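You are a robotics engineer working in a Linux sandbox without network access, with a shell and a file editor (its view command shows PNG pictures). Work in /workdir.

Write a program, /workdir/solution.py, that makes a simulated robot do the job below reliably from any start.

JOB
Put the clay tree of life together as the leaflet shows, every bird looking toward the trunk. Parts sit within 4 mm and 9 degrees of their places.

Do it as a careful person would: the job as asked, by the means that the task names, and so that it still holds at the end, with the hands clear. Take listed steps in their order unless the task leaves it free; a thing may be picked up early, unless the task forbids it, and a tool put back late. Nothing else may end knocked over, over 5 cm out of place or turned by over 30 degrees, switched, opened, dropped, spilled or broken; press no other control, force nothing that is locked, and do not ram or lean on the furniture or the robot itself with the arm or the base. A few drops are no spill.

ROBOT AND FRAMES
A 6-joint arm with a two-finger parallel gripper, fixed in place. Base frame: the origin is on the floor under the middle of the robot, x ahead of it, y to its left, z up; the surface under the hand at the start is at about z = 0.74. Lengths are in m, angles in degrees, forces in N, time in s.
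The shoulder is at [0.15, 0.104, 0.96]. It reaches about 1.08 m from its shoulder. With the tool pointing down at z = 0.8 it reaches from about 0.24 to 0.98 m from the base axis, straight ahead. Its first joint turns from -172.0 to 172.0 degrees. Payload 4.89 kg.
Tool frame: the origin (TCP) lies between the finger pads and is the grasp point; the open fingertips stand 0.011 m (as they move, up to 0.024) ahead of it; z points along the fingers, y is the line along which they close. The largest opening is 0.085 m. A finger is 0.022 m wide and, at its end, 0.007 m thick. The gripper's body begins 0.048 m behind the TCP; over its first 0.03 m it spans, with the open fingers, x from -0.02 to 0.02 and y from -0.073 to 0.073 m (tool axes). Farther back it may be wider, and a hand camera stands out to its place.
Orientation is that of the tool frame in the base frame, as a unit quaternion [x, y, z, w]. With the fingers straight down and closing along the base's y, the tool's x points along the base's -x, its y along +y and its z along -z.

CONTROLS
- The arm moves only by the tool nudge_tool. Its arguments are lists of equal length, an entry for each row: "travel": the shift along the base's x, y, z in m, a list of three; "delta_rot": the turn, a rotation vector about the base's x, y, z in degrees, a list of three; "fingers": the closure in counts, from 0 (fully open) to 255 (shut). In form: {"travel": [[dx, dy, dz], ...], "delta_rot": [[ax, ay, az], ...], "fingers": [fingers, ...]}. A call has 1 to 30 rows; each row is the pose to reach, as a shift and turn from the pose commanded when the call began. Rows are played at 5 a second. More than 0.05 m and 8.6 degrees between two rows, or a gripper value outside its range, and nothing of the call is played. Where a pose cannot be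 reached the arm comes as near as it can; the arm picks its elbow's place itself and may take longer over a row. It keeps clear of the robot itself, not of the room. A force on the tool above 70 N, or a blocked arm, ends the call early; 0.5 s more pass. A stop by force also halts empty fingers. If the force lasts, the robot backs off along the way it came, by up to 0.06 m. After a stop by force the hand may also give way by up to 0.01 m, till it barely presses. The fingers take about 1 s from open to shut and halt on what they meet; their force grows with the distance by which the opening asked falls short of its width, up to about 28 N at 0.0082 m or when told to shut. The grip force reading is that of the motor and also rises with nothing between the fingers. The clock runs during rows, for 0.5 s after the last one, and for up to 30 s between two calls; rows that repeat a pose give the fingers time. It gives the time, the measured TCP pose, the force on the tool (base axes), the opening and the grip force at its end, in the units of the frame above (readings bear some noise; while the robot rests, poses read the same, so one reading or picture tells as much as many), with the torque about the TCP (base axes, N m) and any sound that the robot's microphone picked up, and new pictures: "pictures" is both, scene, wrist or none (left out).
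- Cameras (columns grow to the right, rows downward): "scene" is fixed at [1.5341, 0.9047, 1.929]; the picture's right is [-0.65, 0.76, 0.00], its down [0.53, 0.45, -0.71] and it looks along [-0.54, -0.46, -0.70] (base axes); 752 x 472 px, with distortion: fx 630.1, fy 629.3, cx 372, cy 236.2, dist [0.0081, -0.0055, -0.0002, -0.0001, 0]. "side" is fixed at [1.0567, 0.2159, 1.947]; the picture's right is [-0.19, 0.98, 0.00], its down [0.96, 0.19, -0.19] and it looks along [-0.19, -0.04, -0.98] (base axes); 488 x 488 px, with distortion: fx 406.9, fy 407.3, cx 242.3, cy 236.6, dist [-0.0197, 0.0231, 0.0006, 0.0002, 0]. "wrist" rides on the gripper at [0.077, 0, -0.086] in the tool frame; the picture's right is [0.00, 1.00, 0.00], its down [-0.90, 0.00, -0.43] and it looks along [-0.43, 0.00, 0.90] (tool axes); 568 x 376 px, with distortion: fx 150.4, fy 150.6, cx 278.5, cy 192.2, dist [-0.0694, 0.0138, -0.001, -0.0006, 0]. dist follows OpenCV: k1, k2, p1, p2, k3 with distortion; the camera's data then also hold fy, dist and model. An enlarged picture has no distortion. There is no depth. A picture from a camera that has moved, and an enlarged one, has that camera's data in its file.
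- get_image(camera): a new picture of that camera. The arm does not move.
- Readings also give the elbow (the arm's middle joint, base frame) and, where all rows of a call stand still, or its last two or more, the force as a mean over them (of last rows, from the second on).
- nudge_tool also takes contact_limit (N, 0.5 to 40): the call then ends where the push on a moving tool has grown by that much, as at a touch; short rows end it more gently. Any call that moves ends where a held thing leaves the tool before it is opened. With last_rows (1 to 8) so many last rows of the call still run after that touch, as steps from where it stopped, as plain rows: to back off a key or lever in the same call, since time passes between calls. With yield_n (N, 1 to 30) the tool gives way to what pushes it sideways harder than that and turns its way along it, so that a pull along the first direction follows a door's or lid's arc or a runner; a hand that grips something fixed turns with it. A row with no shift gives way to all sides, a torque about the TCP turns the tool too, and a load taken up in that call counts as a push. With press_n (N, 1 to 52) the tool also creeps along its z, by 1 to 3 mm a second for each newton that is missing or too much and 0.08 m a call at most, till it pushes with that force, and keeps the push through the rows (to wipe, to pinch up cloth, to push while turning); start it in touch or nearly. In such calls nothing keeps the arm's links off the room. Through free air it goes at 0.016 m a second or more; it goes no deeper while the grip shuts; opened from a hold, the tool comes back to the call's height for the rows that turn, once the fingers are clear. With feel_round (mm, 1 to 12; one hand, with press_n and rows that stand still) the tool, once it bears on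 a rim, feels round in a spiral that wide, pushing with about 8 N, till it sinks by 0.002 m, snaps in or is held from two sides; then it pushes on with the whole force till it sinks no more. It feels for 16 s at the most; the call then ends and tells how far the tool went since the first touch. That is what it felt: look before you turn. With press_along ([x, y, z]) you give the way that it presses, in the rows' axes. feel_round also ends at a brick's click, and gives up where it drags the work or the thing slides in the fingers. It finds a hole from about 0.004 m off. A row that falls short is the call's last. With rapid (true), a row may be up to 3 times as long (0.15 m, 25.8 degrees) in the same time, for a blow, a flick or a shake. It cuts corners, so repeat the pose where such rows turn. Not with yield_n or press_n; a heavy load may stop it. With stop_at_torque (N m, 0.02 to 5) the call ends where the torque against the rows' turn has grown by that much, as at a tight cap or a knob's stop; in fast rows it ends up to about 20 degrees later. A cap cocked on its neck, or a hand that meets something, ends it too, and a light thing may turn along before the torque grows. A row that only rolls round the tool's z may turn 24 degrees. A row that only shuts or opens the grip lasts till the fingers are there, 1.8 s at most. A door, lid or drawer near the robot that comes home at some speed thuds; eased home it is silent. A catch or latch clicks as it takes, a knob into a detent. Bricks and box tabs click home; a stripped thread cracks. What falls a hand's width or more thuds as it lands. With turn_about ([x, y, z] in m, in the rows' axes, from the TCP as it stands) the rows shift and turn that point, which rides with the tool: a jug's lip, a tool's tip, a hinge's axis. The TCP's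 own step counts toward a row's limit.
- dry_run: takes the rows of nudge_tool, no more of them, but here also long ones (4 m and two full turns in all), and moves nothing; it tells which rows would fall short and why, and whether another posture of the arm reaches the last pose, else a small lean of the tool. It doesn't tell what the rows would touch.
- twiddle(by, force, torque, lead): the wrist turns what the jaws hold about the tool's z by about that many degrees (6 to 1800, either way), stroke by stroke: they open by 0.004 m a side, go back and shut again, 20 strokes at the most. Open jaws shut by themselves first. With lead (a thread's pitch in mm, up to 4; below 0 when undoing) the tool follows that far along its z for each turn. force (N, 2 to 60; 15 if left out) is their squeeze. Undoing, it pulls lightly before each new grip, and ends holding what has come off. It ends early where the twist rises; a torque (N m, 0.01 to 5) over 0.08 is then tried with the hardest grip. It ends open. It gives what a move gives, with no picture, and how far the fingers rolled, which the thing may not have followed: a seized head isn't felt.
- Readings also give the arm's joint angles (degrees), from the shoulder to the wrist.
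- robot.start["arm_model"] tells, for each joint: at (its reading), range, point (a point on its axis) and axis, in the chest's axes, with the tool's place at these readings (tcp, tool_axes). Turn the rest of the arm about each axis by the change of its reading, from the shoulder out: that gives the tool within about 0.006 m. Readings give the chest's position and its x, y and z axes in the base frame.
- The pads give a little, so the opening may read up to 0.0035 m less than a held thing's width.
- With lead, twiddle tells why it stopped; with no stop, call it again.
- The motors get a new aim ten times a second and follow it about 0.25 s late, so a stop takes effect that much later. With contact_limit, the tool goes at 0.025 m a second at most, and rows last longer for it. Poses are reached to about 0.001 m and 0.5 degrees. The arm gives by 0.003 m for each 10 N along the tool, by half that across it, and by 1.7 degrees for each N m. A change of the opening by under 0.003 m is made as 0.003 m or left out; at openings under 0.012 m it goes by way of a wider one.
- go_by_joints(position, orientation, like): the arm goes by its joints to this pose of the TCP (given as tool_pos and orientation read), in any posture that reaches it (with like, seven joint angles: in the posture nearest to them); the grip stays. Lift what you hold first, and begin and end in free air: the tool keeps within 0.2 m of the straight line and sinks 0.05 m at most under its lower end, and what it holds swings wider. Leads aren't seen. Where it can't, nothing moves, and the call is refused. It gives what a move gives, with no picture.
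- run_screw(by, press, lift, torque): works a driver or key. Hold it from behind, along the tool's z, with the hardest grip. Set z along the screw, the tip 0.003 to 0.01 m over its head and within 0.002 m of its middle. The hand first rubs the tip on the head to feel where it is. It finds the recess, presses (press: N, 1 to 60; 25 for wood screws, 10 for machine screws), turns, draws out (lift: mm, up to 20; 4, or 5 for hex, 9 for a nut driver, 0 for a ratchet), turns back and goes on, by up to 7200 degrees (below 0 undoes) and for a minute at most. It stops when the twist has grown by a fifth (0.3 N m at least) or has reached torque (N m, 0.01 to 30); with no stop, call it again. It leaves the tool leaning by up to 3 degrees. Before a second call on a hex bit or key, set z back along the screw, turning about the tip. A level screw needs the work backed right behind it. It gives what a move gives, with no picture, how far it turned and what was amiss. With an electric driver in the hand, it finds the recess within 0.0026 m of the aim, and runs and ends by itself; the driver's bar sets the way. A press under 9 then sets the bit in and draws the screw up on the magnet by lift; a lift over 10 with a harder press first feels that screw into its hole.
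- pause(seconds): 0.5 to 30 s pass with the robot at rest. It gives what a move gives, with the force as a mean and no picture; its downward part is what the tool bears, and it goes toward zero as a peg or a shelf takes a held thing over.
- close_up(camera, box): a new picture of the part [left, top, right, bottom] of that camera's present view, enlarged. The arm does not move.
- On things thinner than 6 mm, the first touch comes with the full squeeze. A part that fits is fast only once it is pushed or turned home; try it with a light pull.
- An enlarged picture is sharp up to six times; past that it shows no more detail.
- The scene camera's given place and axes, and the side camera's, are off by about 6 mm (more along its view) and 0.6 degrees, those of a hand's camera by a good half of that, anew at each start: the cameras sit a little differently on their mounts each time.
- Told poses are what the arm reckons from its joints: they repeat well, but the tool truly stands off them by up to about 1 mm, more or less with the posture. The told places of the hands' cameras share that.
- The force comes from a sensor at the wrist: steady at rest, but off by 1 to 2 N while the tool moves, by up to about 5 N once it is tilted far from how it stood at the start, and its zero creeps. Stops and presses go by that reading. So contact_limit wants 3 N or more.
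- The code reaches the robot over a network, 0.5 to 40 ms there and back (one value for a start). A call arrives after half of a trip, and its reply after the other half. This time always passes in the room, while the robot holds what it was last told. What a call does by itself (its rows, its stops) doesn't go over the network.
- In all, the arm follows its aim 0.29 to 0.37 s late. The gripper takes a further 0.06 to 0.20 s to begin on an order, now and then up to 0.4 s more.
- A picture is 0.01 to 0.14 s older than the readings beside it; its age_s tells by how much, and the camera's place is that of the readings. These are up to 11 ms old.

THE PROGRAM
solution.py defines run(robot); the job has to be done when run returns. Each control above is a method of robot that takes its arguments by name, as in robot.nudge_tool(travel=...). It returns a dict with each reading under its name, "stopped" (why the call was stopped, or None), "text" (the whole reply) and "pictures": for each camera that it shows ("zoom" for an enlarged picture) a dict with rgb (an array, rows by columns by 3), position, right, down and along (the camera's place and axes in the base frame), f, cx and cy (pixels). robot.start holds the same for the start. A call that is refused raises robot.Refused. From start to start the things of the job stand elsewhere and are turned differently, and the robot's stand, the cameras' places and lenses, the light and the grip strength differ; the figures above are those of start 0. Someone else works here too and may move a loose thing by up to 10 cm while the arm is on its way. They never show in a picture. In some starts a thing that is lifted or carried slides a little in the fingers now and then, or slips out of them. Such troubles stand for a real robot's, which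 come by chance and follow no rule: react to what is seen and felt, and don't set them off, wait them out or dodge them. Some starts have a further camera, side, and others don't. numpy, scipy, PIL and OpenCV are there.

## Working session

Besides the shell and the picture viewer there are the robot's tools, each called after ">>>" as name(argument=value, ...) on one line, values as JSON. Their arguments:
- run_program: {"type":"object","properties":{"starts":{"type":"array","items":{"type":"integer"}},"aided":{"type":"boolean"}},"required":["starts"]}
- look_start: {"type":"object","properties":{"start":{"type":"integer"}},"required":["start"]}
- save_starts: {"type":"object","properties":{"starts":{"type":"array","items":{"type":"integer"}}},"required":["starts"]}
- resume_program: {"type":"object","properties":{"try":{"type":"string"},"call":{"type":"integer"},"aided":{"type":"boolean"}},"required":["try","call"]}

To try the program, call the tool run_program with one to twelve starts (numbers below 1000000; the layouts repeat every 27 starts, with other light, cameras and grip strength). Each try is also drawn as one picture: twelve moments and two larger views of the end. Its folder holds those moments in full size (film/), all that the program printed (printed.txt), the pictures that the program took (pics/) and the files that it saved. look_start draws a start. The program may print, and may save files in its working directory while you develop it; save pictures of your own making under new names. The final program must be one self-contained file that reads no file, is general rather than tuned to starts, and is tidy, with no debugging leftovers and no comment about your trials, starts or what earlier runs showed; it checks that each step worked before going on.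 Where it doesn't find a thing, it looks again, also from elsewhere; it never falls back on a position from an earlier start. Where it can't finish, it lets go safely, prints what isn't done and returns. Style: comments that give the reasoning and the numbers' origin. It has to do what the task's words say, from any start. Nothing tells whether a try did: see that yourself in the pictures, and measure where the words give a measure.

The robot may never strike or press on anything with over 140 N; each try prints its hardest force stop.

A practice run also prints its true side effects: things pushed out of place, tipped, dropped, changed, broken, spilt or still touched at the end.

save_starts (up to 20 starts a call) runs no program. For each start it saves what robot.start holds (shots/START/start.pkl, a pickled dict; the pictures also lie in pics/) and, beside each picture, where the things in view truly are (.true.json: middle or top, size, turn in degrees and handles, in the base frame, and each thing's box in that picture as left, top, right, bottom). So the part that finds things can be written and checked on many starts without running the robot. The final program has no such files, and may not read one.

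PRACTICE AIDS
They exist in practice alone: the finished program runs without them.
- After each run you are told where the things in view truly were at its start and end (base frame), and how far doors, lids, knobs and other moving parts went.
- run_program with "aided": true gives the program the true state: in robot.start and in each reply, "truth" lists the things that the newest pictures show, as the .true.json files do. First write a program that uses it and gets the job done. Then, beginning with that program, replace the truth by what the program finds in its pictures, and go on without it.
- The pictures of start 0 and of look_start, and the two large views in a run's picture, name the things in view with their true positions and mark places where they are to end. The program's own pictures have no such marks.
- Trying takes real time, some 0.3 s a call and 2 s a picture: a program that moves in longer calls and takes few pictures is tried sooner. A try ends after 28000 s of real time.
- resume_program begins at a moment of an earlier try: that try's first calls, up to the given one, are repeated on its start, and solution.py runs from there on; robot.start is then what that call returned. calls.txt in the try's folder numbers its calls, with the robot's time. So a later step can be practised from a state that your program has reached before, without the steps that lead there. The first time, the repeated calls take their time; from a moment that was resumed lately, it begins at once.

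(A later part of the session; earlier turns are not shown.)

```bash
cd /workdir/dev; cat p6_plan.py p7_arm.py
```

```text
# ---------------------------------------------------------------------------
# Planning: clearances, routes, viewpoints and grasps
# ---------------------------------------------------------------------------

LIFT = 90 * MM  # clears the tallest loose part (79 mm), wherever it may have been moved to
SNUG = 1.5 * MM  # the least clearance accepted beside the fingers


class Room:
    """Clearances between the robot and the things in a scene."""

    CAP = 22 * MM  # more room than this is all the same

    def __init__(self, scene, shoulder, *skip):
        self.scene, self.shoulder = scene, shoulder
        shapes = scene.shapes(*skip)
        # The leaflet is measured less well than the parts, so a copy 3 mm before it pads it.
        shapes += [(shape, place @ pose((0, -2 * MM, 2 * MM))) for shape, place in scene.screens()]
        self.cloud = np.vstack([apply(place, shape.points) for shape, place in shapes]).astype(np.float32)
        self.cloud = self.cloud[np.argsort(-self.cloud[:, 2])]
        self.depths, self.known = -self.cloud[:, 2], {}

    def above(self, height):
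        return self.cloud[:np.searchsorted(self.depths, np.float32(-height))]

    def around(self, shape, place):
        """The points that come near a shape's box, in the shape's frame."""
        points = self.above(apply(place, shape.centre + CORNERS * (shape.high - shape.centre))[:, 2].min() - self.CAP)
        local = apply(np.float32(inverse(place)), points)
        x, y, z = (abs(local - shape.centre) < shape.high - shape.centre + self.CAP).T
        return local[x & y & z]

    def for_arm(self, posture):
        """The links' clearance. As their model is rough, the last 15 mm count for a third."""
        gaps = [posture.links[3:, :, 2].min() - 0.06 - self.scene.level]
        for (start, end), (shares, radii) in zip(posture.links, posture.PROFILES):
            radii = np.multiply(radii, MM) + self.scene.caution
            points = self.above(min(start[2], end[2]) - radii.max() - self.CAP - 10 * MM) - start
            share = np.clip(points @ (end - start) / np.sum((end - start) ** 2), 0, 1)
            distances = np.sqrt(((points - share[:, None] * (end - start)) ** 2).sum(1))
            gaps.append((distances - np.interp(share, shares, radii)).min(initial=1))
        return max(min(gaps) - 10 * MM, min(gaps) / 3)

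    def clearance(self, tool, opening, held=None):
        """The least clearance at a pose. `held` is the shape in the hand and its pose in the tool frame."""
        hand = hand_shape(round(opening / MM))
        corners = apply(tool, hand.corners)
        # The ground's level is well known, and brushing it does no harm: it gets 2 mm of grace.
        gap = min((corners[:, 2] - self.scene.ground(corners, -3 * MM)).min() + 2 * MM, self.CAP)
        if gap > 0:
            gap = min(gap, hand.gap(self.around(hand, tool)))
        if gap > 0:
            gap = min(gap, self.for_arm(Posture(tool, self.shoulder)))
        if gap > 0 and held:
            shape, points = held[0], self.around(held[0], tool @ held[1])
            outside = np.maximum(np.maximum(shape.low - points, points - shape.high), 0)
            gap = min(gap, np.linalg.norm(outside, axis=1).min(initial=1))
        return gap

    def at(self, tool, opening, held=None):
        """The clearance at a pose to work in: below 0 if the arm cannot take it with ease."""
        return self.clearance(tool, opening, held) if Posture(tool, self.shoulder).valid else -1

    def along(self, tool, opening, way):
        """The least clearance between a pose and the end of a shift from it."""
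        key = np.round(np.r_[tool[:3].ravel(), opening, way] * 2000).astype(int).tobytes()
            gap = self.CAP
            for share in (0, 1, 0.1, 0.22, 0.38, 0.56, 0.77):
                if gap >= SNUG:
                    gap = min(gap, self.at(shifted(tool, way * share), opening))
            self.known[key] = gap

    def lowest(self, tool, opening, held=None):
        """The height over the board of the lowest point of the hand and its load."""
        heights = [apply(tool, hand_shape(round(opening / MM)).corners)[:, 2].min()]
        heights += [apply(tool @ held[1], held[0].points[::5])[:, 2].min()] if held else []
        return min(heights) - self.scene.level

    def arches(self, start, goal, opening, held):
        """Free paths of closely spaced poses from start to goal, the lowest first. The joints move
        evenly, which keeps them in range, while the path is raised: by lifting the shoulder,
        which suits a stretched arm, or straight up, which suits a folded one."""
        first, last = (Posture(tool, self.shoulder).angles for tool in (start, goal))
        ends = [0.7 * self.clearance(tool, opening, held) - 0.5 * MM for tool in (start, goal)]
        floor = min([self.lowest(tool, opening, held) for tool in (start, goal)] + [LIFT]) - 6 * MM
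        share = np.linspace(0, 1, 121)[:, None]
        level, arch = first + (last - first) * share ** 2 * (3 - 2 * share), np.sin(np.pi * share)
        for degrees, metres in ((0, 0), (2, 0), (5, 0), (9, 0), (0, 0.08), (14, 0), (0, 0.14), (20, 0),
                                (0, 0.2), (28, 0), (0, 0.28), (38, 0), (50, 0)):
            path = [shifted(tool_at(angles, self.shoulder), rise)
                    for angles, rise in zip(level - arch * (0, degrees, 0, 0, 0, 0), arch * Z * metres)]
            if metres and not all(Posture(tool, self.shoulder).valid for tool in path[10:-10:10]):
                continue
            gone = np.cumsum([0] + [np.dot(apart(a, b), (1, 2 * MM)) for a, b in zip(path, path[1:])])
            # Near its ends a path may be as tight as they are.
            need = np.minimum(np.minimum(ends[0] + 0.15 * gone, ends[1] + 0.15 * (gone[-1] - gone)), 20 * MM)
            checks = np.unique(gone // (15 * MM), return_index=True)[1][1:]
            if all(self.lowest(path[i], opening, held) > floor
                   and self.clearance(path[i], opening, held) > max(need[i], 0) for i in checks[np.argsort(checks % 7)]):
                yield path

    def routes(self, start, goal, opening, held):
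        """Free paths from start to goal, if need be by way of poses above or behind both ends."""
        def ways(tool):
            yield tool
            least = min(self.clearance(tool, opening, held), SNUG) - 0.1 * MM
            back = unit(Z + unit(self.shoulder - tool[:3, 3]))
            for way in (0.05 * Z, 0.13 * Z, -0.08 * tool[:3, 2], 0.1 * back):
                if (self.at(shifted(tool, way), opening, held) > SNUG and
                        all(self.clearance(shifted(tool, way * k / 5), opening, held) > least for k in range(1, 5))):
                    yield shifted(tool, way)

        for first in ways(start):
            for last in ways(goal):
                for path in self.arches(first, last, opening, held):
                    yield path + [goal]

    def viewpoints(self, point, distance, azimuth, zenith, camera, opening):
        """Tool poses from which the point is in sight, nearest to a wanted direction first.
        The point is put 18 degrees off the tool's axis: there the fingers do not hide it."""
        options = [(abs(turned) / 45 + abs(lean - zenith) / 15 + 2 * abs(scale - 1), turned, lean, scale)
                   for turned in range(-165, 181, 15) for lean in range(5, 61, 5) for scale in (1, 1.2, 1.45)]
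        for _, turned, lean, scale in sorted(options):
            frame = rotation(Z * (azimuth + turned + 180))
            axes, toward_eye = frame @ rotation(Y * (18 - lean)) @ DOWN, frame @ rotation(Y * -lean) @ Z
            tool = pose(point + toward_eye * distance * scale - axes @ camera, axes)
            if self.lowest(tool, opening) > LIFT and self.at(tool, opening) > 15 * MM:
                yield tool


class Grasp:
    """A pose of the tool in a part's frame. The tool is turned by `azimuth` about the part's
    axis and pitched about its own y; a pitch above 0 raises the camera's side."""

    def __init__(self, shape, hold, azimuth, pitch, depth, aside, cost):
        height, _, width, _, _, self.manner = hold
        axes = rotation(Z * azimuth) @ rotation(Y * pitch) @ DOWN
        self.shape, self.width, self.azimuth, self.pitch, self.cost = shape, width * MM, azimuth, pitch, cost
        self.tool = pose(Z * height * MM - axes @ (aside * MM, 0, tip_length(self.width) - depth * MM), axes)
        # On the tree the camera has to look down on the joint, not along the bough.
        self.for_tree = self.manner == FIRM and -15 <= pitch <= 40

    @property
    def overlap(self):
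        """How far the fingers reach along the part, from its nearest point to their tips."""
        return tip_length(self.width) - apply(inverse(self.tool), self.shape.points)[:, 2].min()

    def holds_at(self, width):
        """Whether the fingers, shut to this width, may have the part as planned."""
        return 0.7 * self.width - MM < width < self.opening - 6 * MM

    def opening(self):
        """The opening that passes the part with 4.5 mm to spare on each side; None if the
        hand would meet the part anywhere but at the hold."""
        points = apply(inverse(self.tool), self.shape.points)
        if self.manner != SWIVEL:
            shut = hand_shape(round(self.width / MM) + 3)
            return self.width + 9 * MM if shut.gap(points) > 0.5 * MM else None
        x, y = abs(points[:, :2].T)
        passed = (points[:, 2] < tip_length(self.width)) & (x < 30 * MM) & (y < self.width / 2 + 16 * MM)
        return max(2 * y[passed].max(), self.width) + 9 * MM


@functools.lru_cache(None)
def grasps(kind, sideways=False):
    """All grasps of a kind, the best first: along its axis, or across it to shift a part that
    lies, and in the middle of the pads. A corner of the pads keeps a pitched hand off the ground."""
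    found = []
    for hold in kind.holds:
        _, depth, _, directions, cost, manner = hold
        azimuths = sorted({(side * d + back) % 360 for d in directions for side in (1, -1) for back in (0, 180)})
        leans = range(-70, 71, 10)
        pitches = [(0, lean) for lean in leans]
        if sideways:
            pitches = [(side, lean) for side in (90, -90) for lean in leans if manner != SWIVEL]
        for azimuth, (side, lean) in itertools.product(azimuths, pitches):
            pads = [(depth, 0, 0)]
            if sideways or abs(lean) > 15:
                pads += [(4, 0, 0.4), (4, 4, 0.6), (4, -4, 0.6), (3, 7.5, 1), (3, -7.5, 1)]
            found += [Grasp(kind.shape, hold, azimuth, side + lean, deep, aside, cost + abs(lean) / 30 + extra)
                      for deep, aside, extra in pads]
    return sorted(found, key=lambda grasp: grasp.cost)


@functools.lru_cache(None)
def tugs(kind):
    """Grasps of a lying part by the rim of its base, with the corners of the pads. They keep
    the arm about 10 mm higher than any that could lift it."""
    base = kind.shape.points[kind.shape.points[:, 2] < 3 * MM]
    hold = (2, 0, 2 * base[:, 1].max() / MM, ANY, 0, TUG)
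    return [Grasp(kind.shape, hold, azimuth, side * (90 + lean), 0, -7.5 * side, lean / 30)
            for lean in range(20, 51, 5) for azimuth in range(0, 360, 5) for side in (1, -1)]


class Move:
    """How a thing gets to a goal pose: the grasp, and the way out of its present place."""

    def __init__(self, cost, thing, grasp, way, goal):
        self.cost, self.thing, self.grasp, self.way, self.goal = cost, thing, grasp, way, goal


def crowding(gap):
    """The cost of a clearance; none from 4 mm on."""
    return np.inf if gap < SNUG else max(4 - gap / MM, 0) * 0.6


class Planner:
    """Plans moves of one thing."""

    def __init__(self, scene, shoulder, thing):
        self.scene, self.shoulder, self.thing = scene, shoulder, thing
        self.with_it, self.without = Room(scene, shoulder), Room(scene, shoulder, thing)

    def access(self, grasp):
        """(cost, way) of getting at the thing: from straight above or, if something hangs
        over it, along the fingers."""
        if self.thing is self.scene.held:
            return 0, Z * LIFT
        tool = self.thing.place @ grasp.tool
        if not Posture(tool, self.shoulder).valid or grasp.opening is None:
            return np.inf, None
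        shut = self.without.at(tool, grasp.width)
        ways = [(0, Z * (LIFT + self.scene.level - self.scene.ground(self.thing.centre, 10 * MM)))]
        if shut < SNUG:
            return np.inf, None
        if angle(tool[:3, 2], -Z) > 15:
            ways.append((2, 0.11 * unit(Z * 0.2 - tool[:3, 2])))
        for extra, way in ways:
            gap = min(shut, self.with_it.along(tool, grasp.opening, way))
            held = (self.thing.shape, inverse(grasp.tool))
            if gap >= SNUG and self.without.at(shifted(tool, way), grasp.width, held) > SNUG:
                return extra + crowding(gap), way
        return np.inf, None

    def best(self, options, goals, rise=lambda grasp: LIFT, limit=np.inf):
        """The cheapest move, or None. `goals` gives the (cost, pose) pairs open to a grasp."""
        best = None
        for grasp in options:
            if grasp.cost >= limit:
                break
            cost, way = self.access(grasp)
            if way is None:
                continue
            roll = Posture(self.thing.place @ grasp.tool, self.shoulder).angles[5]
            cost += grasp.cost + abs(roll) / 900
            for extra, goal in goals(grasp):
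                tool = goal @ grasp.tool
                total = cost + extra + abs(Posture(tool, self.shoulder).angles[5] - roll) / 900
                if total < limit:
                    gap = self.without.along(tool, grasp.opening, Z * rise(grasp))
                    total += crowding(min(gap, self.without.at(tool, grasp.width)) if gap >= SNUG else gap)
                if total < limit:
                    best, limit = Move(total, self.thing, grasp, way, goal), total - 0.05
        return best

    def onto_tree(self, slot):
        """A move straight into the slot. The goal is given as a pose on the tree as it stands."""
        kind, seat = self.thing.kind, slot.seat()
        outward = (seat - self.scene.foot.place)[:3, 3] * (slot.lever > 0)

        def goals(grasp):
            first = 0 if kind.symmetry else -grasp.azimuth  # a round part goes on with the fingers beside the bough
            places = [seat @ turn(Z, first + back) for back in range(0, 360, kind.symmetry or 180)]
            # From the trunk's side the camera sees less of the joint.
            return [(0.3 * ((place @ grasp.tool)[:2, 0] @ outward[:2] < 0), place) for place in places]

        return self.best([g for g in grasps(kind) if g.for_tree], goals, lambda grasp: hover_height(kind, grasp), 3.5)

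    def free_spots(self, radius, count):
        """Places on the board with room all round, in easy reach even when the tree stands complete."""
        points = apply(self.scene.board, np.insert(pixel_grid((-0.38, -0.12), (0.39, 0.13), 0.02).reshape(-1, 2), 2, 0, 1))
        free = self.footprints.query(points[:, :2])[0]
        x, y, _ = abs(apply(inverse(self.scene.foot.place), points).T)
        beside_tree = np.hypot(np.maximum(x - 0.15, 0), y)
        reach = np.linalg.norm((points - self.shoulder)[:, :2], axis=1)
        merit = (np.minimum(free - radius, 0.05) + np.minimum(beside_tree, 0.13) / 2 - np.maximum(reach - 0.72, 0) / 3
                 - np.linalg.norm(points - self.thing.centre, axis=1) / 50)
        spots = []
        for i in np.argsort(-merit):
            if (free[i] > radius + 12 * MM and beside_tree[i] > 0.065 and len(spots) < count
                    and all(np.linalg.norm(points[i] - other) > 0.07 for other in spots)
                    and self.in_the_end.for_arm(Posture(pose(points[i] + Z * 0.03, DOWN), self.shoulder)) > SNUG):
                spots.append(points[i])
        return spots

    def in_the_end(self):
        root = Slot('foot', None, 0, 0, 0)
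        root.thing = self.scene.foot
        tree = [Thing(slot.kind, slot.seat()) for slot in leaflet_steps(root)]
        return Room(self.scene.later(self.scene.things, tree), self.shoulder)

    def footprints(self):
        return cKDTree(self.without.cloud[::3, :2])

    def places(self, attitude):
        """(cost, pose) pairs for the thing in this attitude at the free spots, turned every way.
        A bough is too long for a free circle, so there its whole outline is tried."""
        shape, found = self.thing.shape, []
        points = apply(attitude, shape.points)
        middle = np.r_[apply(attitude, shape.centre)[:2], points[:, 2].min()]
        radius = np.linalg.norm((points - middle)[:, :2], axis=1).max()
        long = radius > 0.1
        for rank, spot in enumerate(self.free_spots(0.02, 8) if long else self.free_spots(round(radius, 3), 4)):
            for yaw in range(0, 360, 15 if long else 45):
                place = pose(spot) @ turn(Z, yaw) @ shifted(attitude, -middle)
                if not long or self.footprints.query(apply(place, shape.points[::7])[:, :2])[0].min() > 12 * MM:
                    found.append((rank / 10, place))
        return found

    def onto_board(self):
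        """A move that stands the thing upright at a free spot, to be taken anew from there."""
        goals = functools.lru_cache(None)(lambda azimuth: self.places(turn(Z, -azimuth)))
        return self.best(grasps(self.thing.kind), lambda grasp: goals(grasp.azimuth))

    def out_of_hand(self, move):
        """A move that ends a broken-off one at a free spot."""
        return self.best([move.grasp], lambda grasp: self.places(pose(axes=move.goal[:3, :3])))

    def turned_over_board(self):
        """A move that lays a lying thing down again where, and turned so that, it can be stood up."""
        thing = self.thing
        for _, goal in self.places(pose(axes=thing.place[:3, :3]))[:16]:
            move = self.best(grasps(thing.kind, True), lambda grasp: [(0, goal)])
            if move:
                there = Thing(thing.kind, goal)
                if Planner(self.scene.later([thing], [there]), self.shoulder, there).onto_board():
                    return move
        return None

    def drawn_nearer(self):
        """A move that slides a lying thing 40 mm toward the arm, clear of others and of the board's edge."""
        thing, ground = self.thing, self.scene.ground
        points = apply(thing.place, thing.shape.points[::5])
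        toward = unit((self.shoulder - thing.centre) * (1, 1, 0))
        ways = [rotation(Z * turned) @ toward * 0.04 for turned in (0, 25, -25, 50, -50)]
        goals = [(0, shifted(thing.place, way)) for way in ways
                 if self.footprints.query((points + way)[:, :2])[0].min() > 15 * MM
                 and np.all(ground(points + way, -10 * MM) <= ground(points).max())]
        return self.best(tugs(thing.kind), lambda grasp: goals)

    def grasp_cost(self, limit):
        """The cost of the cheapest way to take hold of the thing, up to a limit."""
        for grasp in grasps(self.thing.kind):
            if grasp.cost < limit:
                limit = min(limit, grasp.cost + self.access(grasp)[0])
        return limit


def hover_height(kind, grasp):
    """How far over its seat a part waits: above its neighbours (45 mm), and so high that
    the fingers are clear of it when they come back there."""
    return max(52 * MM, kind.shape.high[2] - apply(grasp.tool, Z * tip_length(grasp.width))[2] + 14 * MM)


# ---------------------------------------------------------------------------
# Driving the arm
# ---------------------------------------------------------------------------

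class Mishap(Exception):
    """A step went wrong in a way that a new look and a new try may mend."""


class Arm:
    ROW_TURN = 7  # degrees; a row may turn 8.6
    LEG = 17  # rows to a leg, so that no call turns the tool by more than 120 degrees

    def __init__(self, robot):
        self.robot, start = robot, robot.start
        self.note(start)
        self.aim, self.closure, self.has_leant = self.tool, 0, False
        self.shoulder = np.add(start['chest position'], start['arm_model']['point'][0])
        self.lens = start['pictures'].get('wrist') or robot.get_image(camera='wrist')['pictures']['wrist']
        self.mount = inverse(self.tool) @ View(self.lens).told
        self.correction = np.eye(4)  # the error of the camera's mount
        self.grey = np.full(3, 160, np.float32)

    def note(self, reply):
        self.tool = pose(reply['tool_pos'], Rotation.from_quat(reply['orientation']).as_matrix())
        self.width, self.force = reply['width'], np.array(reply['contact_force'])

    def rows(self, poses):
        """Rows count from the pose last commanded. That is not told, so `aim` tracks it."""
        turns = [np.zeros(3)]
        for place in poses:  # past half a turn, the rotation vector has to go on growing
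            short = rotation_vector(place[:3, :3] @ self.aim[:3, :3].T)
            turns.append(min(short, short - 360 * unit(short), key=lambda v: np.linalg.norm(v - turns[-1])))
        return dict(travel=[(place[:3, 3] - self.aim[:3, 3]).tolist() for place in poses],
                    delta_rot=[turned.tolist() for turned in turns[1:]], fingers=[self.closure] * len(poses))

    def can_follow(self, path):
        """Whether a path is in reach and clear of the robot's own body."""
        some = [path[i] for i in np.unique(np.linspace(0, len(path) - 1, 30).astype(int))]
        try:
            return 'would fall short' not in self.robot.dry_run(**self.rows(some))['text']
        except self.robot.Refused:
            return False

    def play(self, poses, **options):
        """Sends one call, and returns why it stopped early or None."""
        try:
            reply = self.robot.nudge_tool(**self.rows(poses), **options)
        except self.robot.Refused as refusal:
            self.aim = self.tool
            raise Mishap(f'a move was refused: {refusal}')
        self.note(reply)
        distance, turned = apart(poses[-1], self.tool)
        stopped = reply['stopped'] or ('it fell short' if distance > 10 * MM or turned > 4 else None)
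        self.aim = self.tool if stopped else between(poses[-1], self.tool, 0.3)  # drawn toward the readings
        if 'leant on' in reply['text'] and not self.has_leant:
            self.has_leant = True
            raise Mishap('the arm touched something')
        return stopped

    def follow(self, path, pace=0.04):
        """Moves through free air, `pace` metres to a row, easing in and out and settling at the end."""
        path = [self.aim] + list(path)
        gone = np.cumsum([0] + [max(d / pace, a / self.ROW_TURN, 1e-6) for d, a in map(apart, path, path[1:])])
        legs = np.linspace(0, gone[-1], int(gone[-1] // self.LEG) + 2)
        for start, end in zip(legs, legs[1:]):
            count = int(np.ceil(end - start)) + 2
            speeds = np.minimum(np.minimum(np.arange(1, count + 1), np.arange(count, 0, -1)), 3)
            marks = np.interp(start + (end - start) * np.cumsum(speeds) / speeds.sum(), gone, range(len(path)))
            below = np.minimum(marks.astype(int), len(path) - 2)
            rows = [between(path[i], path[i + 1], mark - i) for i, mark in zip(below, marks)]
            stopped = self.play(rows + rows[-1:] * (2 if end == legs[-1] else 0))
            if stopped:
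                raise Mishap(f'a move was stopped: {stopped}')

    def feel(self, goal, step, limit):
        """Goes straight to a pose in short rows; returns why it stopped, as at a touch of `limit` N."""
        start = self.aim
        count = int(np.ceil(apart(start, goal)[0] / step + 0.01))
        rows = [between(start, goal, (i + 1) / count) for i in range(count)] + [goal]
        for first in range(0, len(rows), 30):
            stopped = self.play(rows[first:first + 30], contact_limit=limit)
            if stopped:
                return stopped
        return None

    def home_in(self, goal):
        """Gets to a pose within 0.4 mm sideways if it can. The joints stick over steps under
        about 1 mm, so a miss is mended by going up and coming anew."""
        self.follow([goal], 0.015)
        for _ in range(3):
            if np.linalg.norm((self.tool - goal)[:2, 3]) > 0.4 * MM:
                self.follow([shifted(goal, Z * 6 * MM), goal], 0.005)

    def prepare_fingers(self, opening):
        """Sets the opening that the fingers take during the next move; 0 is the hardest grip."""
        self.closure = int(np.interp(opening / MM, WIDTHS, CLOSURES))

    def move_fingers(self, opening):
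        self.prepare_fingers(opening)
        self.play([self.aim] * 2)

    def look(self, points, load=None):
        """An enlarged picture from the hand's camera that takes in these points."""
        lens, size = self.lens, np.array(self.lens['rgb'].shape[1::-1])
        local = apply(inverse(self.tool @ self.mount @ self.correction), points)
        local = np.c_[np.clip(local[:, :2] / np.maximum(local[:, 2:], 0.02), -1.3, 1.3), np.ones(len(local))]
        matrix = np.array([[lens['f'], 0, lens['cx']], [0, lens['fy'], lens['cy']], [0, 0, 1]])
        pixels = cv2.projectPoints(local, np.zeros(3), np.zeros(3), matrix, np.array(lens['dist'], float))[0][:, 0]
        middle = np.clip((pixels.max(0) + pixels.min(0)) / 2, 20, size - 20)
        half = np.maximum(np.ptp(pixels, axis=0), size / 6) / 2  # past six times it shows no more
        box = np.r_[np.maximum(middle - half, 0), np.minimum(middle + half, size)]
        view = View(self.robot.close_up(camera='wrist', box=[int(round(edge)) for edge in box])['pictures']['zoom'])
        # The camera's told place strays from the tool's by up to 1 mm. As the tool is
        # steered by its own readings, the camera is placed by these too.
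        view.hand, view.told = self.tool, self.tool @ self.mount
        view.camera, view.grey = view.told @ self.correction, self.grey
        view.screens = [(hand_shape(round(self.width / MM)), view.hand)]
        view.screens += [(load[0], view.hand @ load[1])] if load else []
        return view
```

```bash
cd /workdir/dev; sed -n 1,330p p8_job.py
```

```text
# ---------------------------------------------------------------------------
# The job
# ---------------------------------------------------------------------------

class GiveUp(Exception):
    """Nothing more can be tried."""


def cube(point, half):
    return point + CORNERS * half


def about(point, axis, degrees):
    """A turn about an axis through a point."""
    return pose(point) @ turn(axis, degrees) @ pose(-point)


class Job:
    TABLE = 0.74  # as told; the foot later gives the board's true level
    # Where (mm; toward the trunk, and across) to aim at a joint, try by try. A bough that is
    # pressed tips outward, which mends an aim too far out but not one too far in.
    AIMS = [(-0.2, 0), (-0.2, 0), (-1, 0), (0.6, 0), (-0.2, 0.9), (-0.2, -0.9), (-1.8, 0), (1.4, 0)]

    def __init__(self, robot):
        self.robot, self.arm = robot, Arm(robot)
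        self.scene = Scene(pose((2, 0, self.TABLE + BOARD_THICKNESS)))
        self.root = Slot('foot', None, 0, 0, 0)
        self.steps = leaflet_steps(self.root)
        self.move, self.grip = None, None  # the move under way, and its thing's pose in the tool frame
        self.stocktaking = {slot for slot in self.steps if 'trunk' in slot.kind.name}  # due before these slots
        self.strangers = 0  # how often something unknown was seen beside the part for this slot

    # ----- Getting about -----

    @property
    def load(self):
        return self.scene.held and (self.scene.held.shape, self.grip)

    def room(self):
        return Room(self.scene, self.arm.shoulder)

    def planner(self, thing, scene=None):
        return Planner(scene or self.scene, self.arm.shoulder, thing)

    def travel(self, goal, opening=None):
        """Goes to a pose through free air. False if there is no way."""
        arm = self.arm
        routes = self.room().routes(arm.aim, goal, max(arm.width, opening or 0), self.load)
        path = next(filter(arm.can_follow, itertools.islice(routes, 12)), None)
        if path:
            if opening:
                arm.prepare_fingers(opening)
            arm.follow(path, 0.03 if self.load else 0.045)
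        return bool(path)

    def go(self, goal, opening=None):
        if not self.travel(goal, opening):
            raise Mishap('there is no free way for the hand')

    def look_from(self, point, distance, azimuth, zenith, points):
        """A list with one view of the points, taken from about that direction; empty if there is no such place."""
        arm = self.arm
        opening = arm.width if self.load else WIDTHS[-1] * MM
        places = self.room().viewpoints(point, distance, azimuth, zenith, arm.mount[:3, 3], opening)
        for tool in itertools.islice(places, 6):
            if self.travel(tool, None if self.load else opening):
                return [arm.look(points, self.load)]
        return []

    # ----- Finding things -----

    def overview(self, round_):
        """Views of the whole board and the table round it; each round looks from other sides."""
        board = self.scene.board
        plans = ([(x, 0, 90, 15) for x in (-0.36, -0.12, 0.12, 0.36)],
                 [(x, 0, 90 - 70 * np.sign(x), 25) for x in (-0.48, -0.27, -0.09, 0.09, 0.27, 0.48)],
                 [(x, -0.05, 90 + 90 * np.sign(x), 38) for x in (-0.5, -0.3, -0.05, 0.05, 0.3, 0.5)])
        plan = plans[round_][::1 if apply(inverse(board), self.arm.tool[:3, 3])[0] < 0 else -1]
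        views = [view for x, y, azimuth, zenith in plan for view in
                 self.look_from(apply(board, (x, y, 0)), 0.43, heading(board[:3, 0]) + azimuth, zenith,
                                apply(board, (x, y, 0) + CORNERS * (0.19, 0.23, 0)))]
        if not views:
            raise Mishap('there is no free way for the hand')
        return views

    def locate_board(self):
        """From a fixed camera or, failing that, with the hand's camera from high above."""
        level, arm, views = self.scene.level, self.arm, []
        merit, board = highest(find_board([View(picture)], level, arm.shoulder)
                               for name, picture in self.robot.start['pictures'].items() if name != 'wrist')
        for pan in (0, 40, -40):
            if merit < 0.9 and self.travel(shifted(turn(Z, pan) @ pose((0.55, 0, 0.25), DOWN), arm.shoulder)):
                views.append(View(self.robot.get_image(camera='wrist')['pictures']['wrist']))
                merit, board = highest([(merit, board), find_board(views, level, arm.shoulder)])
        if merit < 0.5:
            raise GiveUp('the board was not found')
        return board

    def fit_board(self, views):
        scene = self.scene
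        info = trust((30, 30, 0.01), (0.01, 0.01, 3))
        scene.board = fit(BOARD, scene.board, views, scene.screens(), (25, 12, 6, 3), info=info).place
        scene.leaflet = find_leaflet(views, scene.board).place

    def views_round_foot(self):
        foot, ahead = self.scene.foot, heading(self.scene.board[:3, 1])
        sides = ((-140, 28), (-70, 8), (0, 25), (70, 8), (140, 25))
        sides = sides[::1 if Posture(self.arm.tool, self.arm.shoulder).angles[5] > 0 else -1]
        return [view for turned, zenith in sides for view in
                self.look_from(foot.centre, 0.24, ahead + turned, zenith, cube(foot.centre, (0.065, 0.065, 0.03)))]

    def calibrate_on_foot(self, overview):
        """Measures the foot and the camera's mount together. False unless all close views agree.
        Only the overview, where the foot is off the middle, tells its spin from the camera's roll."""
        arm, foot, views = self.arm, self.scene.foot, self.views_round_foot()
        place, correction = calibrate(foot.shape, foot.place, views, arm.correction)
        agreements = [fit(foot.shape, place, [view], (), (1,), info=trust(0.01, 0.01)).agreement for view in views]
        if len(views) < 3 or min(agreements) < 0.6:
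            return False
        place, arm.correction = calibrate(foot.shape, place, views + overview, correction)
        foot.place = tenon_direction(upright(place), views)
        foot.slot, self.root.thing = self.root, foot
        return True

    def first_survey(self):
        """Finds the board, the leaflet and the foot, sets the camera right on the foot, and finds the parts."""
        arm, scene = self.arm, self.scene
        arm.follow([shifted(arm.aim, Z * max(self.TABLE + 0.38 - arm.aim[2, 3], 0))])  # above the leaflet
        scene.board = self.locate_board()
        for round_ in (0, 0, 1, 2):
            views = self.overview(round_)
            arm.grey[:] = board_grey(views, scene.board)
            self.fit_board(views)
            scene.things = []
            # The camera is not yet set right, so the foot's edges match only in part.
            merit, place = scene.find_one(self.root.kind, scene.clues(views))
            if merit > 0.2:
                scene.things = [Thing(self.root.kind, place)]
                if self.calibrate_on_foot(views):
                    break
        else:
            raise GiveUp('the foot was not found')
        scene.board[2, 3] = scene.foot.place[2, 3]
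        self.fit_board(views)
        self.survey(views)

    def survey(self, views):
        """Finds the loose parts in an overview, and looks from other sides for any that are missing."""
        scene = self.scene
        scene.things = [t for t in scene.things if t.slot or not scene.has_vanished(t, views)]
        scene.search(views, scene.missing())
        for round_ in (1, 2):
            if scene.missing():
                scene.search(self.overview(round_), scene.missing())
        if scene.missing():  # what was taken for a chance match gets another hearing next time
            scene.phantoms = []

    def inspect(self, thing):
        """Settles what a doubtful thing is and how it lies, from two sides."""
        scene, half = self.scene, thing.shape.radius + 25 * MM
        toward = heading(self.arm.shoulder - thing.centre)
        distance = max(0.22, 2.2 * thing.shape.radius)
        views = [view for turned in (-50, 50) for view in
                 self.look_from(thing.centre, distance, toward + turned, 32, cube(thing.centre, (half, half, 0.02)))]
        scene.things.remove(thing)
        merit, place = scene.find_one(thing.kind, scene.clues(views), thing.centre)
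        if merit < scene.least_merit:
            scene.phantoms.append(thing)
            raise Mishap(f'what looked like the {thing.kind.name} is not')
        thing.place, thing.views, thing.doubtful = place, views, False
        scene.things.append(thing)

    def look_at(self, thing):
        half = min(thing.shape.radius, 0.1) + 12 * MM
        return self.arm.look(cube(thing.centre, (half, half, thing.shape.centre[2])))

    def confirm(self, thing):
        """Measures a loose thing from where the hand waits over it."""
        scene, kind, view = self.scene, thing.kind, self.look_at(thing)
        others, standing = scene.later([thing]), thing.stands
        clues = others.clues([view])
        spins = np.arange(0, kind.symmetry or 1, 180 if 'bough' in kind.name else 45) if standing else [0]
        merit, place = highest(others.judge(kind, thing.place @ turn(Z, spin), clues, others.shapes(),
                                            (5, 3, 2, 1), standing) for spin in spins)
        if merit < scene.least_merit:
            scene.things.remove(thing)
            raise Mishap(f'the {kind.name} is no longer where it was')
        if not standing:
            place = scene.settle(kind, place, [view] + thing.views, others.shapes(), (2, 1), False).place
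        thing.place = place
        self.mind_strangers(view, thing.centre)

    def mind_strangers(self, view, point):
        """Asks for a new survey, though not time and again, if something unknown is near a point."""
        if self.strangers < 1 and self.scene.has_stranger(view, point):
            self.strangers += 1
            raise Mishap('something has come into the way')

    # ----- Taking and setting down -----

    def take(self, move):
        """Picks the thing up. False if it turned out to stand so that the move needs a new plan."""
        arm, scene, thing, grasp = self.arm, self.scene, move.thing, move.grasp
        planned = thing.place
        self.go(shifted(planned @ grasp.tool, move.way), grasp.opening)
        self.confirm(thing)
        distance, turned = apart(planned, thing.place)
        if distance > 5 * MM or turned > 15 or self.planner(thing).access(grasp)[1] is None:
            return False
        above = shifted(thing.place @ grasp.tool, move.way)
        arm.follow([above], 0.01)
        try:
            grip = self.close_on(move)
        except Mishap:
            arm.move_fingers(grasp.opening)
            arm.follow([above], 0.015)
            raise
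        finally:
            scene.things.remove(thing)
        scene.held, self.move, self.grip, thing.views = thing, move, grip, []
        if grasp.manner != TUG:
            arm.follow([shifted(arm.aim, move.way)], 0.012)
        return True

    def close_on(self, move):
        """Brings the fingers round the thing and shuts them; returns its pose in the tool frame.
        A last look just before the fingers get there shows whether it has been moved meanwhile."""
        arm, thing, grasp = self.arm, move.thing, move.grasp
        tool = thing.place @ grasp.tool
        for goal in (shifted(tool, unit(move.way) * min(grasp.overlap + 10 * MM, 0.08)), tool):
            if arm.feel(goal, 4 * MM, 4) and apart(arm.tool, goal)[0] > 2 * MM:
                raise Mishap(f'the hand met something on its way to the {thing.kind.name}')
            if goal is not tool:
                found = fit(thing.shape, thing.place, [self.look_at(thing)], self.scene.shapes(thing), (2, 1),
                            info=trust(1, 1))
                if found.count > 60 and found.agreement < 0.35:
                    raise Mishap(f'the {thing.kind.name} is no longer where it was')
        grip = inverse(arm.tool) @ thing.place
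        arm.move_fingers(0)
        if not grasp.holds_at(arm.width):
            raise Mishap(f'the fingers missed the {thing.kind.name}')
        return grip

    def look_at_load(self, points):
        """Measures how the thing sits in the fingers, in a view that takes in these points too;
        returns the view and the share of matching edges. One view hardly tells a shift toward the
        camera from a slide down the fingers, so the height is let go only where the rest won't fit."""
        arm, shape = self.arm, self.scene.held.shape
        near = shape.points[abs(shape.points[:, 0]) < 0.055][::7]
        view = arm.look(np.vstack([apply(arm.tool @ self.grip, 1.15 * (near - shape.centre) + shape.centre), points]))
        expected = view.hand @ self.grip
        frame = turn(Z, heading(view.hand[:3, 1]) - 90)  # upright, with y along the closing
        firm, slid, free = (fit(shape, expected, [view], (), spans, info=trust(shift, tilt, frame))
                            for spans, shift, tilt in (((2, 1), (1, 1, 0.03), (0.7, 0.7, 3)),
                                                       ((8, 5, 3, 2, 1), (0.1, 1, 5), (0.7, 0.7, 3)),
                                                       ((8, 5, 3, 2, 1), (3, 2, 4), (3, 10, 12))))
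        strayed = abs((firm.place - expected)[:3, 3] @ frame[:3, 0]) > 0.9 * MM
        merits = [firm.agreement - 0.06 * strayed, slid.agreement - 0.04, free.agreement - 0.08]
        found = (firm, slid, free)[np.argmax(merits)]
        if found.agreement > 0.35:
            self.grip = inverse(view.hand) @ found.place
        view.screens.append((shape, view.hand @ self.grip))
        return view, found.agreement

    def let_go(self, rise):
        arm, scene, thing = self.arm, self.scene, self.scene.held
        thing.place = arm.tool @ self.grip
        arm.move_fingers(self.move.grasp.opening)
        scene.things.append(thing)
        scene.held = None
        arm.follow([shifted(arm.aim, Z * rise)], 0.012)

    def set_down(self, move):
        """Puts the thing in the fingers on the board."""
        arm, scene, thing = self.arm, self.scene, self.scene.held
        self.go(shifted(move.goal @ inverse(self.grip), Z * LIFT))
        spot = apply(move.goal, thing.shape.centre)
        self.mind_strangers(self.look_at_load(cube(spot, (0.03, 0.03, 0)))[0], spot)
        tool = move.goal @ inverse(self.grip)
        if self.room().at(tool, arm.width) < 0:  # it has slid so that the hand can't stand it straight
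            tool = shifted(move.goal @ move.grasp.tool, Z * 5 * MM)
        arm.follow([shifted(tool, Z * LIFT)], 0.01)
        if not arm.feel(shifted(tool, Z * 4 * MM), 4 * MM, 4):
            arm.feel(shifted(tool, -Z * 6 * MM), 0.6 * MM, 3)
        if arm.tool[2, 3] > tool[2, 3] + 8 * MM or not self.move.grasp.holds_at(arm.width):
            arm.follow([shifted(tool, Z * LIFT)], 0.015)
            raise Mishap(f'the {thing.kind.name} could not be set down')
        self.let_go(LIFT)
        thing.place = scene.rested(thing.shape, thing.place if thing.tilt > 30 else upright(thing.place))
        self.confirm(thing)

    def slide(self, move):
        """Draws the thing in the fingers over the ground, as far as it will come."""
        thing = self.scene.held
        try:
            self.arm.feel(shifted(self.arm.aim, (move.goal - thing.place)[:3, 3]), 3 * MM, 6)
        finally:
            self.let_go(LIFT)
            thing.doubtful = True

    # ----- Measuring the tree -----

    def relocate(self, slot, place):
        """Gives a part on the tree a new pose, and takes along what it carries."""
        change = place @ inverse(slot.thing.place)
        for other in [self.root] + self.steps:
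            if other.thing and other.rests_on(slot):
                other.thing.place = change @ other.thing.place

    def refit(self, slot, views):
        """Measures a part on the tree and returns the share of its edges that match. It stands
        level at the height that the parts below give it, which one view could not tell as well.
        A bough may have swung by some degrees in the play of its joints; a trunk hardly shows its spin."""
        thing, start = slot.thing, upright(slot.thing.place)
        if slot.parent:
            start[2, 3] = slot.seat()[2, 3]
        info = trust((0.5, 0.5, 0.03), (0.03, 0.03, 0.1 if 'trunk' in thing.kind.name else 2))
        best = None
        for twist in (0, 2, -2, 4, -4) if 'bough' in thing.kind.name else (0,):
            self.relocate(slot, start @ turn(Z, twist))
            found = fit(thing.shape, thing.place, views, self.scene.shapes(thing), (4, 2, 1), info=info)
            best = found if best is None or found.agreement > best.agreement + 0.05 else best
            if best.agreement > 0.75:
                break
        self.relocate(slot, best.place if best.agreement > 0.35 else start)
        return best.agreement if best.count > 20 else 0.5  # what is hidden is taken on trust

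    def views_of_tree(self):
```

```bash
cd /workdir/dev; sed -n 331,620p p8_job.py
```

```text
        """Views of the whole tree from both of its broad sides."""
        foot = self.scene.foot.place
        top = max(slot.thing.centre[2] for slot in [self.root] + self.steps if slot.thing) - foot[2, 3] + 0.04
        box = apply(foot, cube(Z * top / 2, (0.16, 0.04, top / 2)))
        return [view for side in (90, -90) for view in
                self.look_from(apply(foot, Z * top * 0.6), 0.3, heading(foot[:3, 0]) + side, 42, box)]

    def follow_tree(self, views):
        """Finds the foot anew after it has been moved, and its spin by the parts on it."""
        scene, foot = self.scene, self.scene.foot
        tree = [slot.thing for slot in [self.root] + self.steps if slot.thing]
        others = scene.later(tree)
        merit, place = others.find_one(foot.kind, others.clues(views))
        if merit < 0.4:
            raise Mishap('the foot was not found again')
        self.relocate(self.root, place)
        views = self.views_of_tree() if tree[1:] else self.views_round_foot()
        self.refit(self.root, views)

        def match(place):
            change = place @ inverse(foot.place)
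            return sum(fit(t.shape, change @ t.place, views, (), (3, 2), info=trust(1, 1)).agreement for t in tree[1:])

        spun = [foot.place @ turn(Z, spin) for spin in range(0, 360, 30)]
        self.relocate(self.root, max(spun, key=match) if tree[1:] else tenon_direction(foot.place, views))

    def audit(self):
        """Checks the tree from two sides. Slots whose parts are gone are emptied, and a part that
        left the fingers may have dropped into its slot. Returns the slots whose parts sit badly."""
        scene, views, due = self.scene, self.views_of_tree(), self.due()
        if due and due.parent.thing and due.kind in scene.missing():
            self.register(due, Thing(due.kind, due.seat()))
            scene.things.append(due.thing)
        filled, askew = [slot for slot in self.steps if slot.thing], []
        for slot in filled:
            thing = slot.thing
            self.refit(slot, views)
            if any(other.parent is slot for other in filled):
                continue  # the parts that it carries vouch for it
            found = fit(thing.shape, thing.place, views, scene.shapes(thing), (4, 2, 1), info=trust(2, 2))
            if found.agreement > 0.5 and slot.admits(found.place):
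                continue
            if slot is due or scene.has_vanished(thing, views):
                scene.things.remove(thing)
                slot.thing = None
            elif found.count > 100:
                askew.append(slot)
        return askew

    # ----- Building -----

    def due(self):
        return next((slot for slot in self.steps if slot.thing is None), None)

    def register(self, slot, thing):
        slot.thing, thing.slot = thing, slot

    def mount(self, move, slot):
        """Puts the thing in the fingers into its slot."""
        arm, thing, grasp = self.arm, self.scene.held, move.grasp
        way_round = turn(Z, heading((inverse(slot.seat()) @ move.goal)[:3, 0]))
        height = hover_height(thing.kind, grasp)
        for aim in self.AIMS:
            tool = slot.seat() @ way_round @ inverse(self.grip)
            # A pitched hand waits back along its fingers, or the part would hide its seat.
            if not (grasp.pitch > 0 and self.travel(shifted(tool, tool[:3, 2] * height / tool[2, 2]))):
                self.go(shifted(tool, Z * height))
            view, agreement = self.look_at_load(cube(slot.seat()[:3, 3], (0.022, 0.022, 0.012)))
            if agreement < 0.35:
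                raise Mishap(f'the {thing.kind.name} is not in the fingers as it should be')
            if self.refit(slot.parent, [view]) < 0.35:
                raise Mishap(f'the {slot.parent.kind.name} is no longer where it was')
            tool = slot.seat() @ way_round @ inverse(self.grip)
            inward = unit((self.scene.foot.place - slot.seat())[:3, 3] * (1, 1, 0)) if slot.lever else X
            tool = shifted(tool, (aim[0] * inward + aim[1] * np.cross(Z, inward)) * MM)
            if self.room().along(tool, grasp.opening, Z * height) < 0.5 * MM:
                raise Mishap(f'the {thing.kind.name} has slid too far in the fingers')
            arm.follow([shifted(tool, Z * height)], 0.015)
            if self.insert(tool, slot):
                break
            arm.follow([shifted(tool, Z * height)], 0.012)
        else:
            raise Mishap(f'the {thing.kind.name} would not go in')
        self.straighten(slot, self.grip)
        self.register(slot, thing)
        if not thing.kind.symmetry:  # a round part takes its seat's axes, to pass them on
            self.grip = self.grip @ inverse(way_round)
        self.let_go(height)
        if self.refit(slot, [self.look_at(thing)]) < 0.35 or not slot.admits(thing.place):
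            raise Mishap(f'the {thing.kind.name} does not sit right')

    def insert(self, tool, slot):
        """Lowers the part onto its joint; True if it went all the way. The push lets the bevels
        guide it, and stays at a third of what tips the foot (12 N at the long bough's end)."""
        arm = self.arm
        arm.home_in(shifted(tool, Z * (slot.depth + 2 * MM)))
        arm.feel(shifted(tool, -Z * MM), 0.8 * MM, np.interp(slot.lever, (0.05, 0.135), (8, 4)))
        gap = arm.tool[2, 3] - tool[2, 3]
        return gap < 4 * MM and self.move.grasp.holds_at(arm.width) and (slot.lever < 0.06 or self.is_on(slot, gap))

    def is_on(self, slot, gap):
        """Far out, a part that misses its joint just tips the tree in the play of its joints,
        and the hand feels nothing. So a view has to tell whether the part below has given way."""
        scene, below, seat = self.scene, slot.parent.thing, slot.seat()[:3, 3]
        view = self.arm.look(cube(seat + Z * 0.015, (0.06, 0.06, 0.02)), self.load)
        pivot = scene.foot.place[:3, 3] + Z * 0.6 * (seat[2] - scene.level)
        fits = []
        for drop in (-gap, slot.depth - gap):
            tipped = about(pivot, unit(np.cross(Z, seat - pivot)), np.degrees(drop / slot.lever))
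            others = [(t.shape, tipped @ t.place) for t in scene.things if t.slot and t is not below]
            fits.append(fit(below.shape, tipped @ below.place, [view], others, (2, 1),
                            info=trust((1, 1, 0.03), (0.03, 0.03, 2))))
        return fits[0].count < 25 or fits[0].agreement > fits[1].agreement + 0.15

    def swung_by(self, place):
        """How far (m, degrees) a pose far out on a bough is off the line of the foot's tenon."""
        x, y, _ = apply(inverse(self.scene.foot.place), place[:3, 3])
        return abs(y), np.degrees(np.arctan(y / x))

    def straighten(self, slot, grip):
        """Swings a bough that has turned in the play of its joints back in line with the foot,
        by a part far out on it that the hand holds. One degree is 2.4 mm at the cups."""
        if slot.lever > 0.06:
            distance, twist = self.swung_by(self.arm.tool @ grip)
            back = about(self.scene.foot.place[:3, 3], Z, -twist)
            if distance > 1.6 * MM and not self.arm.feel(back @ self.arm.aim, 0.8 * MM, 3):
                self.relocate(slot.bough, back @ slot.bough.thing.place)

    def true_up(self):
        """Takes hold of a part again to straighten its bough, the lower one first. False if all are straight."""
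        arm = self.arm
        carriers = [slot.parent for slot in self.steps if slot.thing]
        outer = [slot for slot in self.steps if slot.thing and slot.lever > 0.06 and slot not in carriers]
        for slot in sorted(outer, key=lambda slot: -slot.lever):
            thing = slot.thing
            if self.swung_by(slot.seat())[0] < 2.4 * MM or thing.shifts > 5:
                continue
            thing.shifts += 3
            move = self.planner(thing).best([g for g in grasps(thing.kind) if g.for_tree], lambda _: [(0, thing.place)])
            if move:
                self.go(shifted(thing.place @ move.grasp.tool, move.way), move.grasp.opening)
                if self.refit(slot, [self.look_at(thing)]) < 0.35:
                    raise Mishap(f'the {thing.kind.name} is no longer where it was')
                try:
                    self.straighten(slot, self.close_on(move))
                finally:
                    arm.move_fingers(move.grasp.opening)
                    arm.follow([shifted(arm.aim, move.way)], 0.012)
                return True
        return False

    def shift(self, things):
        """Moves one of these things to a free place on the board; False if none can be moved."""
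        things = [thing for thing in things if thing.shifts < 4]
        lying = [thing for thing in things if thing.tilt > 30]
        for plan, candidates, finish in ((Planner.onto_board, things, self.set_down),
                                         (Planner.turned_over_board, lying, self.set_down),
                                         (Planner.drawn_nearer, lying, self.slide)):
            moves = [plan(self.planner(thing)) for thing in candidates]
            if any(moves):
                move = min(filter(None, moves), key=lambda move: move.cost + move.thing.shifts)
                if self.take(move):
                    move.thing.shifts += 1
                    finish(move)
                return True
        return False

    def make_room(self):
        """Moves away a loose part that the tree would keep the arm from by the time of its turn;
        False if there is none."""
        scene = self.scene
        for thing in scene.loose():
            last = max(i for i, slot in enumerate(self.steps) if slot.kind is thing.kind)
            tree = [Thing(slot.kind, slot.seat()) for slot in self.steps[:last + 1] if slot.thing is None]
            rest = [other for other in scene.loose() if other is not thing]
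            if thing.shifts < 2:
                cost = self.planner(thing, scene.later(rest, tree)).grasp_cost(6)
                if cost > 1.5 and cost > self.planner(thing, scene.later(rest)).grasp_cost(5) + 0.8 and self.shift([thing]):
                    return True
        return False

    def advance(self, slot):
        """Does the next thing that brings a part into this slot."""
        scene = self.scene
        for thing in scene.loose():
            if thing.doubtful:
                return self.inspect(thing)
        if slot in self.stocktaking:
            if self.make_room():
                return
            if slot.kind.name == 'tall trunk':
                self.audit()  # the last chance to mend the lower tier
            if not self.true_up():
                self.stocktaking.remove(slot)
            return
        things = scene.loose(slot.kind)
        if not things:
            raise Mishap(f'the {slot.kind.name} was not found')
        moves = [self.planner(thing).onto_tree(slot) for thing in things]
        if any(moves):
            move = min(filter(None, moves), key=lambda move: move.cost)
            if self.take(move):
                self.mount(move, slot)
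                self.strangers = 0
                print(f'Placed the {slot.kind.name}.')
        elif not self.shift(things) and not any(self.shift([other]) for other in scene.neighbours(things)):
            raise GiveUp(f'the {slot.kind.name} cannot be taken')

    def empty_hand(self):
        """Sets down what the fingers still hold."""
        arm, scene = self.arm, self.scene
        if scene.held:
            scene.held.place = arm.tool @ self.grip
            move = self.planner(scene.held).out_of_hand(self.move)
            if move is None:
                raise GiveUp(f'there is no room to set the {scene.held.kind.name} down')
            self.set_down(move)

    def recover(self):
        """Takes stock after a mishap: the fingers, the foot, the tree and the table."""
        arm, scene = self.arm, self.scene
        if arm.has_leant:
            arm.follow([shifted(arm.aim, Z * 0.03)], 0.012)
            scene.caution, arm.has_leant = scene.caution + 5 * MM, False
        if scene.held:
            arm.move_fingers(0)
            if not self.move.grasp.holds_at(arm.width):
                scene.held = None
        views = self.overview(0)
        foot = fit(scene.foot.shape, scene.foot.place, views, scene.shapes(scene.foot),
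                   info=trust((1, 1, 0.03), (0.03, 0.03, 2)))
        distance, turned = apart(foot.place, scene.foot.place)
        if foot.agreement < 0.55 or distance > 1.5 * MM or turned > 1.5:
            self.follow_tree(views)
        if self.steps[0].thing or self.steps[0].kind in scene.missing():
            self.audit()
        self.survey(views)
        self.stocktaking.add(self.due())
        self.empty_hand()

    def build(self):
        mishaps = dict.fromkeys(self.steps + [None], 0)
        troubled = False
        for _ in range(120):
            slot = self.due()
            self.scene.least_merit = 0.7 - 0.04 * mishaps[slot]  # the light may be poor for this part
            try:
                if self.root.thing is None:
                    self.first_survey()
                elif troubled:
                    self.recover()
                elif slot:
                    self.advance(slot)
                else:
                    askew = self.audit()
                    if not self.due() and not self.true_up():
                        return askew
                troubled = False
            except Mishap as mishap:
                mishaps[slot] += 1
                if mishaps[slot] > 6:
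                    raise GiveUp(mishap)
                print(f'Looking again: {mishap}.')
                troubled = True
        raise GiveUp('it took too many tries')

    def withdraw(self):
        """Leaves the hand empty, and high above everything."""
        arm, scene = self.arm, self.scene
        for _ in range(2):
            with contextlib.suppress(GiveUp, Mishap):
                self.empty_hand()
        if scene.held:  # it is lowered until it bears on something, so that it does not fall
            arm.feel(shifted(arm.aim, Z * (scene.level - arm.aim[2, 3])), 2 * MM, 3)
            self.let_go(LIFT)
        self.travel(shifted(arm.aim, Z * max(scene.level + 0.4 - arm.aim[2, 3], 0)))


def run(robot):
    job = Job(robot)
    try:
        askew = ', '.join(slot.kind.name for slot in job.build())
        print(f'All parts are on, but these may not sit right: {askew}.' if askew else 'The tree is complete.')
    except (GiveUp, Mishap) as reason:
        left = ', '.join(slot.kind.name for slot in job.steps if slot.thing is None)
        print(f'Stopped because {reason}. Not placed: {left}.')
    try:
        job.withdraw()
    except (GiveUp, Mishap) as reason:
        print(f'The hand could not withdraw: {reason}.')
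```

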